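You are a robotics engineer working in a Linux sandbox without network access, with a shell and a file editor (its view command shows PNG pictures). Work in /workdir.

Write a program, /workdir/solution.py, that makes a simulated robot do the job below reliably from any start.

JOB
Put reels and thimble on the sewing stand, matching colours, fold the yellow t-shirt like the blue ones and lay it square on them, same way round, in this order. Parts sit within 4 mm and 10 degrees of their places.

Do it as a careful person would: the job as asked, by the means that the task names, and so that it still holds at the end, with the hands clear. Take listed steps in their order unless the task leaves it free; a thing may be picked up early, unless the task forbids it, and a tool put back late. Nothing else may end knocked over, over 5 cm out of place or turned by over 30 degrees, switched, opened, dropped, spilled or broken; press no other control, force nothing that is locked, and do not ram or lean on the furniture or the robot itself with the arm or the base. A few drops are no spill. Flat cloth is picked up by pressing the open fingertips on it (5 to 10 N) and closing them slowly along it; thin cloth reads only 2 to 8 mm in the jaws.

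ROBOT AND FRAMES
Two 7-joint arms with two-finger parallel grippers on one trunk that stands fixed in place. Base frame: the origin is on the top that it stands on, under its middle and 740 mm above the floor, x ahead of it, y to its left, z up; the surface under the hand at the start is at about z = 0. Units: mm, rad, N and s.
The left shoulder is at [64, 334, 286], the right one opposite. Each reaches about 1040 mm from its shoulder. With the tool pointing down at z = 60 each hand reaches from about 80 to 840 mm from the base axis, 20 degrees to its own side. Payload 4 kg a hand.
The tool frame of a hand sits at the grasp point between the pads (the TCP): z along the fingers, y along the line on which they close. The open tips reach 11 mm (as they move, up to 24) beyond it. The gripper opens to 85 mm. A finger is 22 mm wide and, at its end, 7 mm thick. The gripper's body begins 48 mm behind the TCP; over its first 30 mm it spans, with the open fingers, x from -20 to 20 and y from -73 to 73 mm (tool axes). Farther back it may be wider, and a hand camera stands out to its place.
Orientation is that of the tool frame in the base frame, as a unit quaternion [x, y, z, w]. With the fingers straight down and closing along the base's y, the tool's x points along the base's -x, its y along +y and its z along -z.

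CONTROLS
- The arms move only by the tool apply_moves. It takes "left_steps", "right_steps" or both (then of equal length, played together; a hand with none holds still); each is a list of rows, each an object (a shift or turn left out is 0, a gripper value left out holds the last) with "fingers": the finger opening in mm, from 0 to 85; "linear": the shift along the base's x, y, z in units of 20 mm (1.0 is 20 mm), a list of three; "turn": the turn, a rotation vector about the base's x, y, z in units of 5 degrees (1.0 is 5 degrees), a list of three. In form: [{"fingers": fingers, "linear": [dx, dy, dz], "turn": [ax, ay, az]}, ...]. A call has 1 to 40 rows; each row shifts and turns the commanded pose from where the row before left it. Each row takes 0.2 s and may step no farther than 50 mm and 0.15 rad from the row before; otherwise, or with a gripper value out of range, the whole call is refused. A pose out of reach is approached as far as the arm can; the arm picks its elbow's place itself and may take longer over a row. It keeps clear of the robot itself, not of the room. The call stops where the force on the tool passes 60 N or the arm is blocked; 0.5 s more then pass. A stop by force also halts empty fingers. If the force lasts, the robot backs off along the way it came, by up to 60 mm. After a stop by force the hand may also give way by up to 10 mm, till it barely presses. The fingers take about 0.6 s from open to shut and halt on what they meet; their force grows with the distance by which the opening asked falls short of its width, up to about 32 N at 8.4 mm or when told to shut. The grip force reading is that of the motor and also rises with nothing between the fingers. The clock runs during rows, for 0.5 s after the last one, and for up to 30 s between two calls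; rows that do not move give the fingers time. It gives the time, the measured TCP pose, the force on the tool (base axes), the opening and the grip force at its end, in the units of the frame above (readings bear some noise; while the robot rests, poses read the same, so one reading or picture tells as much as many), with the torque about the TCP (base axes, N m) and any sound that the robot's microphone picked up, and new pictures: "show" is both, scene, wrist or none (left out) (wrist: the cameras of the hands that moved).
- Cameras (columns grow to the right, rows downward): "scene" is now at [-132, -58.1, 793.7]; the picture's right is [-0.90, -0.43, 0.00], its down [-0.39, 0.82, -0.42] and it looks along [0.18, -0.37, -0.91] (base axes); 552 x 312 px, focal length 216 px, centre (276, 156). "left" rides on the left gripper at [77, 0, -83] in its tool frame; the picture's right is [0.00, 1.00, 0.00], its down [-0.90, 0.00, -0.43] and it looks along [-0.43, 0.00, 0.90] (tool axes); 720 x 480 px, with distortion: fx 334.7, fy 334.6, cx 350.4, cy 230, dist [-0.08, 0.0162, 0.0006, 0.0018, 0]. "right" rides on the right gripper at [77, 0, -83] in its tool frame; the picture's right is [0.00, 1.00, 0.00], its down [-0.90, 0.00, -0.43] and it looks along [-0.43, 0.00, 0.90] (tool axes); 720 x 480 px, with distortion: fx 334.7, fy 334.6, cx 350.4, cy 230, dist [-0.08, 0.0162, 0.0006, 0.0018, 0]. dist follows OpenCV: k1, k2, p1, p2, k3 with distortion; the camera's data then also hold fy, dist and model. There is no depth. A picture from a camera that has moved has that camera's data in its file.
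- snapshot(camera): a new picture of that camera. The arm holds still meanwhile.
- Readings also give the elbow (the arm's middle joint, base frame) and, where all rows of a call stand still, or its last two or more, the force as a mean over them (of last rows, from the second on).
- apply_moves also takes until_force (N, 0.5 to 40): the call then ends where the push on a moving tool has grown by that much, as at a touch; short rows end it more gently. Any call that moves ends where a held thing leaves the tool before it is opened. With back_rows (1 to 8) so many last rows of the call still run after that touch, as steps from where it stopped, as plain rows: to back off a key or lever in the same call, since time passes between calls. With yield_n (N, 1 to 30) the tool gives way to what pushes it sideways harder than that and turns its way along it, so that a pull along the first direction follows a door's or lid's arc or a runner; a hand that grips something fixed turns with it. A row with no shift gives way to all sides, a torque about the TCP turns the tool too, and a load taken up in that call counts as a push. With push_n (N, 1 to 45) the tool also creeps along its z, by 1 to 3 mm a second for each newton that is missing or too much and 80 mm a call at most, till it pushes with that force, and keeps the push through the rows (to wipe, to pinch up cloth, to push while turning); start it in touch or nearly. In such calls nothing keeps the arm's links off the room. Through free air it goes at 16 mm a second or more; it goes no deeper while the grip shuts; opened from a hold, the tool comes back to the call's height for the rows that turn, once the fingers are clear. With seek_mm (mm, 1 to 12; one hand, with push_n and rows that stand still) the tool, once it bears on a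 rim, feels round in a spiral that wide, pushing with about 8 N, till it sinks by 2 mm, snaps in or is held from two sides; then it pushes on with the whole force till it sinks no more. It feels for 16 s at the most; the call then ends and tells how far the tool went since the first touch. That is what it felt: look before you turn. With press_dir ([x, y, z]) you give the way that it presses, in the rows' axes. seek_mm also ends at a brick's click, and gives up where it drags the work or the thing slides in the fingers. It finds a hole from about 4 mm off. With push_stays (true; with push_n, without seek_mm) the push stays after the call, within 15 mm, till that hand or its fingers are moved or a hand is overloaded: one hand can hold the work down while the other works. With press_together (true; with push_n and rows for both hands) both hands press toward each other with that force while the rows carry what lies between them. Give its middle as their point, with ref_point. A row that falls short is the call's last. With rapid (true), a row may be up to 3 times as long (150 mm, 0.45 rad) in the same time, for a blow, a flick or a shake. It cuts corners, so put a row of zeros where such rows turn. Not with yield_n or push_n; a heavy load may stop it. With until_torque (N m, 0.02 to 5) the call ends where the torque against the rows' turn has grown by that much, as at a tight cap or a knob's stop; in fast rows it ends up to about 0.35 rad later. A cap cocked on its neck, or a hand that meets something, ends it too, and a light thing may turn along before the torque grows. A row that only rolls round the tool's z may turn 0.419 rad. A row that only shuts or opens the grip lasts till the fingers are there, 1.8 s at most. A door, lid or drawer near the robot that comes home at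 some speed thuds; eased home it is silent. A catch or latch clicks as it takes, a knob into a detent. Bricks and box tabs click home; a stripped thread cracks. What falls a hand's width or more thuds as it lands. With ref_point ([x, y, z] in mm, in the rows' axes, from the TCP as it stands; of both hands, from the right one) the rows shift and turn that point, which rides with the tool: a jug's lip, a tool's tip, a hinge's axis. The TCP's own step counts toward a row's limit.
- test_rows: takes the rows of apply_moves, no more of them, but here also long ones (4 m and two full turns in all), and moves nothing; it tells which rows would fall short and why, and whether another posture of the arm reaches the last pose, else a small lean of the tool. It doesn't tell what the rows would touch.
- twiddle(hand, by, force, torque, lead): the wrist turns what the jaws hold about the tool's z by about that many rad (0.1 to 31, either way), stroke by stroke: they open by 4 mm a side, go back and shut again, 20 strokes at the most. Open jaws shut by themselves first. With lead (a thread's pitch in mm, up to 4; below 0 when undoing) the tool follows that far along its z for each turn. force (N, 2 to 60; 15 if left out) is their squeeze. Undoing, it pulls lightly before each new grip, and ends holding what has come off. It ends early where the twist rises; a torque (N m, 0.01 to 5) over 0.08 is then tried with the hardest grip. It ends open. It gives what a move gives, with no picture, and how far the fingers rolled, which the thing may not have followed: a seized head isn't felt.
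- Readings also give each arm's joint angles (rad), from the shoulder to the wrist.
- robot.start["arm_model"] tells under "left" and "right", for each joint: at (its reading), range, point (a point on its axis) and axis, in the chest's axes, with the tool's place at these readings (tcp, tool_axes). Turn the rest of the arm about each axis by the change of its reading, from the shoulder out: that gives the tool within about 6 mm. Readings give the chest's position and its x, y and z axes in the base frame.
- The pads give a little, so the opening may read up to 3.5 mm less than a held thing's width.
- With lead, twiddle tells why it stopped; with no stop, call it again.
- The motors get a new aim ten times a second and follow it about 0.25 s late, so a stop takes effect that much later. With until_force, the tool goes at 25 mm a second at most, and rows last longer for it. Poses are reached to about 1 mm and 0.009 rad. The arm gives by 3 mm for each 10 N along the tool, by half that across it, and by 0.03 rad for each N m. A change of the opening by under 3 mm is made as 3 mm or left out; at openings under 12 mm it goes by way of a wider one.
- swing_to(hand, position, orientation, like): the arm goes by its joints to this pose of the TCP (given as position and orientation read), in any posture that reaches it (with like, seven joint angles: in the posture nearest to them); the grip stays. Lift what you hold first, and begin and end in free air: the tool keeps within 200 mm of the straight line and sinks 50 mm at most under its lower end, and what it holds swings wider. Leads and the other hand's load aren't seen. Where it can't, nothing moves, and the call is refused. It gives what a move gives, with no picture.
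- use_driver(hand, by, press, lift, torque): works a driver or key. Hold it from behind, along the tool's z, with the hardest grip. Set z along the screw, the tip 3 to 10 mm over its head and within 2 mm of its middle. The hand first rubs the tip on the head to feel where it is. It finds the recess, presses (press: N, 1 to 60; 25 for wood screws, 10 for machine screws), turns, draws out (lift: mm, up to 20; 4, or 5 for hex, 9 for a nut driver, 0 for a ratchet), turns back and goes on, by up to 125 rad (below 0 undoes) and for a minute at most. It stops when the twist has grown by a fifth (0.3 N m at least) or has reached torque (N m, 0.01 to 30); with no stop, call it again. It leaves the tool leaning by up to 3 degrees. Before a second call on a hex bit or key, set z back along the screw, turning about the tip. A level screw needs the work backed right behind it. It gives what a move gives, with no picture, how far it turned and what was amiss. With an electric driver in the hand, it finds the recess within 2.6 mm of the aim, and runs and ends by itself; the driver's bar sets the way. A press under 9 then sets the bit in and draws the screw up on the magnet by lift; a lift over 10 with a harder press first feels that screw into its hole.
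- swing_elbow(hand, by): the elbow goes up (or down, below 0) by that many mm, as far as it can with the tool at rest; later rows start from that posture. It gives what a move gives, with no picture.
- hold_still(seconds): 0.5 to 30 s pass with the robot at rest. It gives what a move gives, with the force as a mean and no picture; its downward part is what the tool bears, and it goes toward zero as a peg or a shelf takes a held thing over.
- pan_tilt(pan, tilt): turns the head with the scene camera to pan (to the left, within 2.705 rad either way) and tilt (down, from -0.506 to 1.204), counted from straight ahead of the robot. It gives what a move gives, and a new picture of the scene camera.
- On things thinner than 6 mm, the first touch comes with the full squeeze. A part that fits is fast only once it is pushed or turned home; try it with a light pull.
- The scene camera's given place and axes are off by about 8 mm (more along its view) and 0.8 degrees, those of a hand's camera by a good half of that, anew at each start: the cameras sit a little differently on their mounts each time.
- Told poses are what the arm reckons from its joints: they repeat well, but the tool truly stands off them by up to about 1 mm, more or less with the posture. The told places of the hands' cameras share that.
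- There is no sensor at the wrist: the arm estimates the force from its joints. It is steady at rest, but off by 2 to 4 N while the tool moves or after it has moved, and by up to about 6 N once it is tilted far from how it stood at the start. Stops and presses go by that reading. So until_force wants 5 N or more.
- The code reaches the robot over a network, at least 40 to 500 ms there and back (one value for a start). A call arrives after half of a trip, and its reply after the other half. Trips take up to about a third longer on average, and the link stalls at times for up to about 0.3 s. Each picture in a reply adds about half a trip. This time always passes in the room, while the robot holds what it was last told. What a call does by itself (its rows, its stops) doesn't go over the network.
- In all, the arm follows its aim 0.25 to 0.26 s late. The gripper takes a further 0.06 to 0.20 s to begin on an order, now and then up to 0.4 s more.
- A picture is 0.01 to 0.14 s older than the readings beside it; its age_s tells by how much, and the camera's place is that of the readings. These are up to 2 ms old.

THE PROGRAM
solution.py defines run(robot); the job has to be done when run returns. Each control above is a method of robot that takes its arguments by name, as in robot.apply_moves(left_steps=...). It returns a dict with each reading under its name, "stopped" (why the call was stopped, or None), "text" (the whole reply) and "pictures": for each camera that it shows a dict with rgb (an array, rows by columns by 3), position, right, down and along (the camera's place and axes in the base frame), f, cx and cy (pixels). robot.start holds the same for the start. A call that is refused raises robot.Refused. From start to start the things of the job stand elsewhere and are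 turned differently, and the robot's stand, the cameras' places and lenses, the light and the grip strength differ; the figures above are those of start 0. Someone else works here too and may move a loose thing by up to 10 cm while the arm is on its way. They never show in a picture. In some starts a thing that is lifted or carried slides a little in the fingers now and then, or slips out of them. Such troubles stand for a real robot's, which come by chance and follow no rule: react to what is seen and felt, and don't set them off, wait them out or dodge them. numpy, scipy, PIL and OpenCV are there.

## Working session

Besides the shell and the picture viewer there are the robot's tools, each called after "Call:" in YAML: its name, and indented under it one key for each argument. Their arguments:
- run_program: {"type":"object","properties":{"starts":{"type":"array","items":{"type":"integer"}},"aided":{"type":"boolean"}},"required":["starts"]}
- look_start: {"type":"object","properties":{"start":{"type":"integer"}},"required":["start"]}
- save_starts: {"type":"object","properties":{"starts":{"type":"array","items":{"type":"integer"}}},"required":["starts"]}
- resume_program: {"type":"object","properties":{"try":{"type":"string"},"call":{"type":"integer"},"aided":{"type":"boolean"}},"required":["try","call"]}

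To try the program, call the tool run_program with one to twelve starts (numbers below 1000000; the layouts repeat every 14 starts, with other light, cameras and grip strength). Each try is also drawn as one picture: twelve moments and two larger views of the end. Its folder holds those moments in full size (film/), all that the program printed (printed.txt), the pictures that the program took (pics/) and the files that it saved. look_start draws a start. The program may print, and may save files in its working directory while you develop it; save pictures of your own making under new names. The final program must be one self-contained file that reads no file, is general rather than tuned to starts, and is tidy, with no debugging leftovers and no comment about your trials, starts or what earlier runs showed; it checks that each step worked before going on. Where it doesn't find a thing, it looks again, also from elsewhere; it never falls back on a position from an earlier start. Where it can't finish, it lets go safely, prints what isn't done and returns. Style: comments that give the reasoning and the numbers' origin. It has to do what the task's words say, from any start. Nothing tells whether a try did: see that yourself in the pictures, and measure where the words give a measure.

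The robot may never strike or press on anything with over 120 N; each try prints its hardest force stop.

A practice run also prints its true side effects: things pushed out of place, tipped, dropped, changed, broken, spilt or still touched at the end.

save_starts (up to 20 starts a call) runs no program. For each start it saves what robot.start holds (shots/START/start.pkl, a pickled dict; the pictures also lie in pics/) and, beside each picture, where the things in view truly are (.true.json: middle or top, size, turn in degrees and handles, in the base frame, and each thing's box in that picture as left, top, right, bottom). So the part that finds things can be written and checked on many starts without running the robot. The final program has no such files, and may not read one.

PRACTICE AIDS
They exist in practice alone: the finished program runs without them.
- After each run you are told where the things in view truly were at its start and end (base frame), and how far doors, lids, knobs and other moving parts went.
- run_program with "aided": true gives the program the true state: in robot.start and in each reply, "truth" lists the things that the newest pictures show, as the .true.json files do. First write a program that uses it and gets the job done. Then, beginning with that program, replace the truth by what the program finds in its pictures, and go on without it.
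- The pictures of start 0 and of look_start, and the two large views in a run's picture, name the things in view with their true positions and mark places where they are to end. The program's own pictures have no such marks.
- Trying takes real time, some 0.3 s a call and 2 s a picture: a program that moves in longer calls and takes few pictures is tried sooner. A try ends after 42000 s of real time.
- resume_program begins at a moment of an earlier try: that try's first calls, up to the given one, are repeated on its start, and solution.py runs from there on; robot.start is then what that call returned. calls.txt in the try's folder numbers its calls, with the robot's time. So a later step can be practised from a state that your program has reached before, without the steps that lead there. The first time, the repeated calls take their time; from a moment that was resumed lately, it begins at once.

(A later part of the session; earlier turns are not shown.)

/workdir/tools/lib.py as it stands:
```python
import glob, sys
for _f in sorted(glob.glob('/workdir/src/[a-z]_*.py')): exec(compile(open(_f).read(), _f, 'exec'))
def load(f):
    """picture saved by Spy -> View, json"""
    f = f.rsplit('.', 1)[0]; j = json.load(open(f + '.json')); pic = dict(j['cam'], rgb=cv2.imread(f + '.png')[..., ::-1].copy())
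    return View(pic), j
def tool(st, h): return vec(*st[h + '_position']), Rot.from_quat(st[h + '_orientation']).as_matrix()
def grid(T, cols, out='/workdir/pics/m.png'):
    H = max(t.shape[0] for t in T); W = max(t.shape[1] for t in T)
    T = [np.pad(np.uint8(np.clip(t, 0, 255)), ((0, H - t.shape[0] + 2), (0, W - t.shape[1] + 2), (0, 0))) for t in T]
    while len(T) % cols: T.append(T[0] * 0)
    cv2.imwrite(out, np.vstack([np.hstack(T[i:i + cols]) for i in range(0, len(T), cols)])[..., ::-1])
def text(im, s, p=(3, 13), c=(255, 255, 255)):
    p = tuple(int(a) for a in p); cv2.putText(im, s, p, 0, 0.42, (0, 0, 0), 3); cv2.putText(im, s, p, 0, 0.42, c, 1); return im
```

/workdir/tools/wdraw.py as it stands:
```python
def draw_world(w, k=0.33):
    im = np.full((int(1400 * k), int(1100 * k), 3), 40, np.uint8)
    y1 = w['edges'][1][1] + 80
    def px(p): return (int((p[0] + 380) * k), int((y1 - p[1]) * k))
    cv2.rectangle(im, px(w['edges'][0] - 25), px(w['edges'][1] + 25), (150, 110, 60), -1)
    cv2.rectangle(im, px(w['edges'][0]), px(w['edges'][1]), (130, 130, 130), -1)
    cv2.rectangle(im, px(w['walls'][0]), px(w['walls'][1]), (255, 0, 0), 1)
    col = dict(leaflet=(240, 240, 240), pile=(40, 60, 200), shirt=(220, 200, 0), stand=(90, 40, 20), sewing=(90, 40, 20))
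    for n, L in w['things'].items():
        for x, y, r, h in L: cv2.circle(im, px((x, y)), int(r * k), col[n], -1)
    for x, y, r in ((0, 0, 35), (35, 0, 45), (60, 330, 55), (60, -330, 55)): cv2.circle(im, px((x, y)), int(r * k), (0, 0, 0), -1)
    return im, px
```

```bash
cd /workdir && ls tools; cat tools/sub.py tools/dryc.py /tmp/dry2.sh tools/ortho.py
```

```text
cmatch.py
collars.py
crop.py
cset.py
dry.py
dryc.py
ends.py
fake.py
hems.py
lib.py
mfix.py
mk.sh
mont.py
ortho.py
pcache.py
peek.py
pinches.py
plib.py
ptest.py
sub.py
trails.py
wdraw.py
world.py
worlds.pkl
def sub(path, old, new):
    path = path if path.startswith(('/', 'tools', 'exp')) else 'src/' + path + '.py'
    s = open(path).read()
    assert s.count(old) == 1, (path, s.count(old), old[:80])
    open(path, 'w').write(s.replace(old, new))
def between(path, first, last, new):
    """replace from `first` up to (not including) `last`; last=None: to the end"""
    path = path if path.startswith(('/', 'tools', 'exp')) else 'src/' + path + '.py'
    s = open(path).read()
    assert s.count(first) == 1, (path, s.count(first), first)
    a = s.index(first); b = len(s) if last is None else s.index(last, a + 1)
    open(path, 'w').write(s[:a] + new + s[b:])
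"""dry run of the cloth moves with a made-up shirt"""
exec(open('/workdir/tools/lib.py').read()); exec(open('/workdir/tools/fake.py').read()); exec(open('/workdir/tools/wdraw.py').read())
W = pickle.load(open('/workdir/tools/worlds.pkl', 'rb')); T = []
if not os.environ.get('LOG'): log = lambda *a: None
PRM.update(eval(os.environ.get('PRM', '{}')))
class P2:
    def __init__(s, views, middle, kind, *a): s.points = END[0] + ring(3)
    def depth(s, p): return p[:, 0] * 0 + 40
    def inner(s, d): return s.points
    def span(s, pose, x): return [-7], [-205]
    def flaws(s, *a): return {'a': 0}
    rim = np.zeros((3, 3))
    middle = np.zeros(3)
Patch = P2; END = [0]
FULL = np.vstack([mirrored((52, 11), (150, -39), (245, -99), (205, -165)), [(160, -171, 0), (155, -209, 0), (-155, -209, 0), (-160, -171, 0)]])
for arg in sys.argv[1:]:
    s, v = map(int, arg.split(':')); w = W[s]; f = Fake(s); t0 = time.time()
    rp = f.reply; f.reply = lambda text='': dict(rp(text), pictures={} if os.environ.get('LOG') == '2' else {h: None for h in HANDS})
    sc = Scene.__new__(Scene); b = sc.body = Body(f); sc.eyes = Eyes.__new__(Eyes); sc.eyes.view = lambda *a: None
    sc.table = tb = Table.__new__(Table); tb.edges, tb.walls, tb.middle = w['edges'], w['walls'], at(w['edges'].mean(0))
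    b.room.low, b.room.high = tb.walls; b.room.things = dict(w['things']); f.room = b.room
    b.room.things['stand'] = [(*w['things']['stand'][0][:2], 72, 90)]
    sc.survey(); f.t = 0; f.bad = []
    if os.environ.get('LOG'):
        cl = b.call
        def call(c, **k):
            r = cl(c, **k); who = [x.name for x in traceback.extract_stack() if x.name not in ('call', 'play', 'move', 'shift', 'grip', 'travel', 'raise_elbow')][-1]
            print(c[:5], who, len(k.get('left_steps', k.get('right_steps', []))), round(f.t), *[f'{np.int_(b.position(h)).tolist()} {np.round(b.joints(h), 1).tolist()}'.replace(', ', ',') for h in HANDS], r['text'][6:].replace('\n', ' ')); return r
        b.call = call
    sc.cloth = {'shirt': np.mean(w['things']['shirt'], 0)}; F = Folding(sc)
    F.note_pile(w['pile'].copy()); heap = F.roughly('shirt'); im, px = draw_world(dict(w, things=b.room.things))
    def poly(P, c): cv2.polylines(im, [np.int32([px(p) for p in P])], True, c)
    LAY = []; lay = F.pair.lay; F.pair.lay = lambda r, L: (LAY.append(L), lay(r, L))
    tr = F.trail
    def trail(hand, length): END[0] = F.lane - SIDE[hand] * (20 if length < 400 else 220) * Y; return tr(hand, length)
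    F.trail = trail
    def stretch():
        b.move(F.pair.keys([F.aloft(252 if not LAY else 238)])); return 500
    F.stretch = stretch
    def stage(n):
        print(' ', n, round(f.t), *f.bad, end=';'); f.bad = []
    print(arg, end='')
    try:
        sc.look_at(at(placed((0, -103, 0), F.pile), 42), 0, 400, aims=(.2, .2)); sc.overlook(heap); F.find_lane(); poly([F.lane + 230 * Y, F.lane - 230 * Y], (0, 0, 0)); END[0] = heap
        h = F.grab(P2(0, 0, 0)); stage('grab'); F.spread(h); stage('spread')
        L = LAY[-1]; u = unit(at(L[-1] - L[0])); sd = (1, -1)[v % 2]; vv = np.cross(UP, u) * sd; m = at(L[-1]); cut = 0.8 * (L[-2][2] - 25)
        poly([m + 255 * vv, m - 255 * vv, m - 110 * vv - (280 - cut) * u, m + 90 * vv - (220 - cut) * u], (255, 255, 0))
        neck = m + 95 * vv - (205 - cut) * u; pose = vec(*neck[:2], bearing(-0.79 * u + 0.61 * vv) - np.pi / 2); p = P2(0, 0, 0); p.middle = m - 120 * u
        sc.overlook(F.spots['shirt']); F.halve(p, pose, (-1, 1)[v // 2], np.array([(-135, -42, 0), (135, -42, 0)], float)); stage('halve'); poly(placed(FULL, pose), (0, 255, 255))
        L = LAY[-1]; u = unit(at(L[-1] - L[1])); pose = vec(*(at(L[-1]) + 42 * u)[:2], bearing(u) - np.pi / 2); poly(placed(FULL, pose), (255, 0, 255))
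        sc.overlook(F.spots['shirt']); F.neat(); F.finish(p, pose); stage('finish'); F.neat(); stage('out'); L = LAY[-1]
        for h, c in zip(HANDS, ((255, 0, 0), (0, 255, 0))): cv2.circle(im, px(ends(L[-1], h)), 4, c, -1)
    except Trouble as e: stage('TROUBLE ' + str(e))
    print(' cpu', round(time.time() - t0)); T.append(text(im[:, 60:], arg))
grid(T, 5 if len(T) != 12 else 4)
cd /workdir; a=("$@"); n=$(( (${#a[@]} + 1) / 2 ))
(LOG=1 python3 tools/dryc.py "${a[@]:0:n}" > /tmp/d1.txt 2>&1; cp pics/m.png /tmp/d1.png) & 
(sed 's#^grid(T, \(.*\))$#grid(T, 5, "/tmp/d2.png")#' tools/dryc.py > /tmp/dryc2.py; LOG=1 python3 /tmp/dryc2.py "${a[@]:n}" > /tmp/d2.txt 2>&1); wait
cat /tmp/d1.txt /tmp/d2.txt | python3 -c "
import sys,re
for l in sys.stdin:
    m = re.match(r'(\d+:\d)', l)
    if m: print('\n'+m.group(1), end=' ')
    if 'CHOSEN' in l: print('C'+l.split('CHOSEN')[1].strip(), end=' ')
    if 'SITE' in l: print('S'+l.split(']',1)[1].split('0.    0. ]')[0].replace('  ',' ').strip(), end=' ')
    m = re.match(r'\s+((grab|spread|flatten|out|halve|finish|TROUBLE)[^;]*);', l)
    if m: print('|', m.group(1), end=' ')
    if 'Error' in l: print(l)
"
"""ortho.py run tags [starts] : rows = tries, columns = stages, top-down views"""
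exec(open('/workdir/tools/lib.py').read())
class Rb:
    def __init__(s, st): s.start = dict(st, arm_model=ARM_MODEL); s.start['chest position'] = [0, 0, 285.7]
def replay(d):
    """all pictures of a try as corrected views"""
    out = []; eyes = None
    for f in sorted(glob.glob(d + '/v*.png')):
        j = json.load(open(f[:-4] + '.json')); _, cam, tag = os.path.basename(f)[:-4].split('_', 2)
        if eyes is None:
            eyes = Eyes.__new__(Eyes); eyes.body = Body(Rb(j['st'])); eyes.lights = {h: [] for h in HANDS}; eyes.leaflet = np.zeros((0, 3)); eyes.fix = {h: np.zeros(6) for h in HANDS}
        out.append((f, cam, tag, j, eyes))
    return out
def getview(rec):
    f, cam, tag, j, eyes = rec; eyes.body.state.update(j['st'])
    if 'fix' in j and cam in HANDS and not os.environ.get('REFIX'): eyes.fix[cam] = vec(*j['fix'][cam]); eyes.lights[cam] = [0] * 9
    return eyes.view(cam, dict(j['cam'], rgb=cv2.imread(f)[..., ::-1].copy()))
def groups(d, tags=None):
    G = []
    for r in replay(d):
        if r[1] == 'scene' or (tags and r[2] not in tags): continue
        if G and G[-1][-1][2] == r[2] and r[3]['call'] - G[-1][-1][3]['call'] <= 3: G[-1].append(r)
        else: G.append([r])
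    return G
def picture(views, mid, half, cell, z=4):
    W = []
    for v in views:
        w = copy(v); w.colour = v.rgb * (130 / np.median(v.rgb[np.abs(v.colour).max(2) < .1], 0)).astype(np.float32); W.append(w)
    p = Plan(W, mid, half, cell, z); return p, np.uint8(np.clip(p.colour, 0, 255)).copy()
def zoom(v, c, parts=(), half=60, k=2, label=''):
    uv = np.int32(np.clip(v.project(c), half, vec(720, 480) - half)); im = np.uint8(np.clip((v.rgb / np.percentile(v.rgb, 90)) ** .8 * 170, 0, 255))[uv[1] - half:uv[1] + half, uv[0] - half:uv[0] + half]
    im = cv2.resize(im, None, fx=k, fy=k, interpolation=cv2.INTER_CUBIC)
    for p in parts:
        for q in ((v.project(part_edges(v, p.name, p.centre[None], p.axis[None])).reshape(-1, 2) - uv + half + .5) * k).astype(int):
            if (q >= 0).all() and (q < len(im)).all(): im[q[1], q[0]] = (0, 255, 255)
    return text(im, label)
if __name__ == '__main__':
    run, tags = sys.argv[1], sys.argv[2].split(','); cell = float(os.environ.get('CELL', 2.2)); rows = []
    ds = [f'/workdir/runs/{run}_start{s}' for s in sys.argv[3:]] or sorted(glob.glob(f'/workdir/runs/{run}_start*'), key=lambda d: int(d.split('start')[1]))
    for d in ds:
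        row = []
        for g in groups(d, tags):
            t = g[-1][3]['truth'].get('yellow t-shirt'); V = [getview(r) for r in g]
            p = Plan(V, np.mean([v.ground(vec(350, 200)) for v in V], 0), 450, 6); m = p.patch(p.kinds == YELLOW); mid = (p.points[m].min(0) + p.points[m].max(0)) / 2 if m.any() else p.points.mean((0, 1))
            p, im = picture(V, mid, vec(*eval(os.environ.get('HALF', '250,270'))), cell, 50 if g[0][2] == 'end' else 4)
            im = im[::-1].copy()
            if t and not os.environ.get('PLAIN'):
                for k, c in zip('0123N', t['own_corners'] + [t['neck']]):
                    u = p.cells(vec(*c)); text(im, k, (u[0] - 4, len(im) - u[1] + 4), (255, 120, 255))
            row.append(text(im, f"{d.split('start')[1]} {g[0][2]} #{g[0][3]['call']}"))
        rows.append(row)
    if os.environ.get('COLS'): grid(sum(rows, []), int(os.environ['COLS']))
    else:
        n = max(map(len, rows)); grid(sum([r + [r[0] * 0] * (n - len(r)) for r in rows if r], []), n)
```

```bash
cd /workdir && cut -c1-330 runs/021_start19/log.txt | head -20; grep -h -A3 CUFFS runs/020_*/log.txt | grep -E "CUFFS|CHOSEN" | sed 's/array//g' | cut -c1-150 | paste - - | head -40
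```

```text
#1 explore:pan_tilt  t2 +2.1 r2  
#1 pic v001_scene_explore
#2 explore:pan_tilt  t5 +2.7 r2  
#2 pic v002_scene_explore
#3 explore:pan_tilt  t7 +1.8 r1  
#3 pic v003_scene_explore
#4 raise_elbow:swing_elbow 0 t9 +2.3 r1 r:[387,-382,331] w85.1 F[0.0,0.0,0.5] q[1.7,-0.2,1.6,1.8,0.3,1.4,3.0]  ['right hand out of reach, approached as far as the arm can: row 1']
   CUFFS {'left': ([ 129.9, -562.5,    0. ]), 'right': ([ 371.9, -218.5,    0. ])} 2.53	   CUFFS {'left': ([ 371.9, -162.5,    0. ]), 'right': ([ 127.9, -570.5,    0. ])} -0.54
   CHOSEN 3.3 [0. 0.]	   CUFFS {'left': ([129.9, -32.5,   0. ]), 'right': ([ 383.9, -408.5,    0. ])} 0.59
   CHOSEN 0.2 [0. 0.]	   CUFFS {'left': ([ 472.1, -467.9,    0. ]), 'right': ([322.1, -67.9,   0. ])} -2.78
   CUFFS {'left': ([ 445.1, -133. ,    0. ]), 'right': ([ 241.1, -551. ,    0. ])} -0.45	   CHOSEN 1.0 [0. 0.]
   CUFFS {'right': ([ 433.7, -260.4,    0. ])} None	   CUFFS {'left': ([ 457.7, -218.4,    0. ]), 'right': ([ 249.7, -606.4,    0. ])} -0.49
   CHOSEN 0.1 [0. 0.]	   CUFFS {'left': ([ 366.1, -152. ,    0. ]), 'right': ([ 296.1, -580. ,    0. ])} -0.16
   CHOSEN 0.2 [0. 0.]	   CUFFS {'left': ([ 243.1, -538. ,    0. ]), 'right': ([ 427.1, -106. ,    0. ])} 2.74
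   CUFFS {'left': ([ 285.1, -522. ,    0. ]), 'right': ([111.1, -88. ,   0. ])} -2.76	   CUFFS {'left': ([ 310.1, -533. ,    0. ]), 'right': ([354.1, -93. ,   0. ])} 3.04
   CUFFS {'left': ([ 106.1, -102. ,    0. ]), 'right': ([ 502.1, -352. ,    0. ])} 1.01	   CHOSEN 0.2 [-3.1  0. ]
   CUFFS {'left': ([376.6, -88.4,   0. ]), 'right': ([ 428.6, -496.4,    0. ])} 0.13	   CHOSEN 0.3 [0. 0.]
   CUFFS {'left': ([ 121.1, -112. ,    0. ]), 'right': ([ 501.1, -340. ,    0. ])} 1.03	   CHOSEN 0.1 [0. 0.]
   CUFFS {'left': ([ 313.1, -656. ,    0. ]), 'right': ([ 413.1, -226. ,    0. ])} 2.91	   CUFFS {'right': ([ 354.9, -366.5,    0. ])} None
   CUFFS {'left': ([ 129.9, -597.5,    0. ]), 'right': ([ 361.9, -207.5,    0. ])} 2.6	   CUFFS {'left': ([ 381.9, -166.5,    0. ]), 'right': ([ 109.9, -550.5,    0. ])} -0.62
   CHOSEN 1.8 [0. 0.]	   CUFFS {'left': ([ 235.7, -601.4,    0. ]), 'right': ([ 411.7, -213.4,    0. ])} 2.72
```

```bash
cd /workdir && sed -n 1,75p src/d_find.py; cat tools/fake.py | head -90
```

```text
# ---------------------------------------------------------------- finding things

def share(views, points, allowed):
    """Which share of each set of points has an allowed kind, over the pictures that show them."""
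    hits = seen = 0
    for view in views:
        kind = view.shows(view.project(points))
        hits, seen = hits + (kind & allowed > 0), seen + (kind > 0)
    return ((hits + 0.004) / (seen + 0.01)).mean(-1)  # a hidden point counts 0.4


def edge_strength(view, curves, in_hand=False):
    """Mean contrast across the edges of each trial; `curves` is trials by edges by points by 3."""
    uv = view.project(curves)
    across = unit(np.gradient(uv, axis=-2))[..., ::-1] * (-1.2, 1.2)
    step = norm(sample(view.colour, uv + across) - sample(view.colour, uv - across))
    return np.where(view.shows(uv) | in_hand, step / (step + 0.4), 0.15).mean((-1, -2))


CLEAR_EDGES = 0.34  # between a part that is there (0.38 and more) and chance edges (0.3 at most)


def peaks(poses, scores, least, apart):
    """The best poses that score enough and lie apart."""
    found = []
    for k in np.argsort(-scores)[:np.count_nonzero(scores > least)]:
        if all(norm(poses[k, :2] - pose[:2]) > apart for pose in found):
            found.append(poses[k])
    return found


def nearest_views(views, point, count=1):
    """The pictures that show most of a spot's surroundings, from nearest."""
    return sorted(views, key=lambda v: norm(v.eye - point) / v.focal[0] / share([v], point + ring(20), ANY) ** 3)[:count]


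class Table:
    """The grey top inside its wooden rim, and how far the room is open beyond it."""

    RIM = 25.0

    def __init__(self, views):
        plan = Plan(views, vec(60, 0), 1400, cell=7.0, z=0.0)
        middle = len(plan.kinds) // 2
        woody = ndimage.binary_dilation(plan.kinds & (WOOD | BROWN))
        self.edges, self.walls = np.zeros((2, 2)), np.zeros((2, 2))
        band = slice(middle - 50, middle + 50)  # the robot's own width is sure to be on the top
        for axis, (wood, seen) in enumerate(((woody, plan.kinds > 0), (woody.T, plan.kinds.T > 0))):
            lines, ends = (wood & seen)[band].sum(0) / (seen[band].sum(0) + 1), []
            for end, way in enumerate((-1, 1)):
                outward = lines[middle::way]
                edge = np.argmax(outward >= min(0.65, outward.max()))
                # Where the floorboards show well beyond the rim, no wall can be nearer.
                floor = plan.cell * np.argmin(np.append(ndimage.maximum_filter1d(outward[edge:], 3) > 0.35, False))
                self.edges[end, axis] = plan.points[middle, middle, axis] + way * (edge + 0.5) * plan.cell
                self.walls[end, axis] = self.edges[end, axis] + way * (floor if floor > 130 else 2 * self.RIM)
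                ends.append(middle + way * edge)
            band = slice(*ends)
        self.middle = at(self.edges.mean(0))

    def inside(self, points):
        """How far within the rim points are."""
        return np.minimum(points[..., :2] - self.edges[0], self.edges[1] - points[..., :2]).min(-1)

    def spots(self, spacing, yaws=(0,), near=None, radius=160, margin=RIM):
        """Poses to try: all over the top, or about a point."""
        low, high = self.edges + vec(-margin, margin)[:, None]
        if near is not None:
            low, high = np.maximum(low, near[:2] - radius), np.minimum(high, near[:2] + radius)
        return combinations(*(np.arange(a, b, spacing) for a, b in zip(low, high)), yaws)


def on_leaflet(*spots):
"""Offline kinematic stand-in for the robot (min-norm IK with clamping); exec after the src files."""
class Fake:
    class Refused(Exception): pass
    def __init__(s, start, verbose=True):
        s.start = pickle.load(open(f'/workdir/shots/{start}/start.pkl', 'rb')); s.verbose = verbose
        th = {}
        for c in ('scene', 'left', 'right'):
            for t in json.load(open(f'/workdir/shots/{start}/pics/000_{c}.true.json'))['things']: th[(t['name'], t['centre'][2])] = t
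        s.start['truth'] = list(th.values())
        s.arm = {h: Arm(h, s.start['arm_model'][h], vec(*s.start['chest position'])) for h in HANDS}
        s.q = {h: vec(*s.start[h + '_joint angles']) for h in HANDS}; s.w = {h: 85. for h in HANDS}; s.t = 0; s.bad = []; s.room = None
    def reply(s, text=''):
        r = dict(stopped=None, text='time_s' + text, time_s=s.t, pictures={})
        for h in HANDS:
            p, R, _ = s.arm[h].pose(s.q[h])
            r.update({h + '_position': p.tolist(), h + '_orientation': Rot.from_matrix(R).as_quat().tolist(), h + '_joint angles': s.q[h].tolist(),
                      h + '_grip_width': max(s.w[h], 3.), h + '_ft_force': [0, 0, 0]})
        return r
    def track(s, h, p, R):
        a = s.arm[h]; q = s.q[h].copy(); P = np.vstack([np.zeros(7), 1e-5 * np.eye(7)])
        for _ in range(12):
            t, M, _b = a.poses(q + P)
            e = np.hstack([(p - t) / 1000, Rot.from_matrix(R @ M.transpose(0, 2, 1)).as_rotvec() * 0.5])
            if norm(e[0]) < 1e-4: break
            J = -(e[1:] - e[0]).T / 1e-5
            d = J.T @ np.linalg.solve(J @ J.T + 1e-4 * np.eye(6), e[0])
            lock = (q + d > a.limits[:, 1]) & (q >= a.limits[:, 1]) | (q + d < a.limits[:, 0]) & (q <= a.limits[:, 0])
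            J[:, lock] = 0; d = J.T @ np.linalg.solve(J @ J.T + 1e-4 * np.eye(6), e[0])
            q = np.clip(q + np.clip(d, -.3, .3), *a.limits.T)
        dq = np.abs(q - s.q[h]).max(); s.q[h] = q
        return norm(e[0, :3]) * 1000, norm(e[0, 3:]) * 2, dq
    def apply_moves(s, left_steps=None, right_steps=None, **kw):
        rows = {h: r for h, r in zip(HANDS, (left_steps, right_steps)) if r}
        cmd = {h: s.arm[h].pose(s.q[h])[:2] for h in rows}; text = ''; gap = 1e9; wgap = 1e9; jump = 0
        for i in range(len(next(iter(rows.values())))):
            dt = 0.2
            for h, r in rows.items():
                d = vec(*r[i].get('linear', (0, 0, 0))) * 20; w = np.radians(vec(*r[i].get('turn', (0, 0, 0))) * 5); k = 3 if kw.get('rapid') else 1
                assert norm(d) <= 50 * k and norm(w) <= .15 * k and len(r) <= 40
                s.w[h] = r[i].get('fingers', s.w[h])
                cmd[h] = cmd[h][0] + d, Rot.from_rotvec(w).as_matrix() @ cmd[h][1]
                ep, er, dq = s.track(h, *cmd[h]); dt = max(dt, dq / 0.8); jump = max(jump, dq)
                if (ep > 3 or er > .03) and 'SHORT' not in text: text += f'\nSHORT {h} row {i} {ep:.0f}mm {er:.2f}rad q={np.round(s.q[h], 2).tolist()}'
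            s.t += dt
            B = [s.arm[h].pose(s.q[h])[2] for h in HANDS]; rad = s.arm['left'].radius
            G = norm(B[0][:, None] - B[1]) - rad[:, None] - rad
            if G.min() < gap: gap = G.min(); gw = '%d/%d' % np.unravel_index(G.argmin(), G.shape)
            for h, b in zip(HANDS, B) if s.room else ():
                G = (np.minimum(s.room.gap(b), b[:, 2]) - rad)[1:-2]
                if G.min() < wgap: wgap = G.min(); ww = f'{h[0]}{G.argmin() + 1}@' + ','.join(str(int(a)) for a in b[G.argmin() + 1])
        if gap < 0: text += f'\nARMS {gap:.0f} {gw}'
        if wgap < 0: text += f'\nROOM {wgap:.0f} {ww}'
        if jump > .6: text += f'\nJUMP {jump:.1f}'
        if text: s.bad.append(text.replace('\n', ' '))
        s.t += .6; r = s.reply(text)
        if 'until_force' in kw: r['stopped'] = 'the force on the tool changed by as much as was asked'
        return r
    def hold_still(s, **k): return s.reply()
    def pan_tilt(s, **k): return s.reply()
    def snapshot(s, **k): return dict(stopped=None, text='taken', pictures={})
    def swing_elbow(s, hand, by):
        p, R, _ = s.arm[hand].pose(s.q[hand]); s.q[hand] = s.arm[hand].elbow_up(p, R); s.track(hand, p, R); s.t += 1.5; return s.reply()
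    def swing_to(s, hand, position, orientation, like):
        s.q[hand] = vec(*like); s.track(hand, vec(*position), Rot.from_quat(orientation).as_matrix()); s.t += 5; return s.reply()
```

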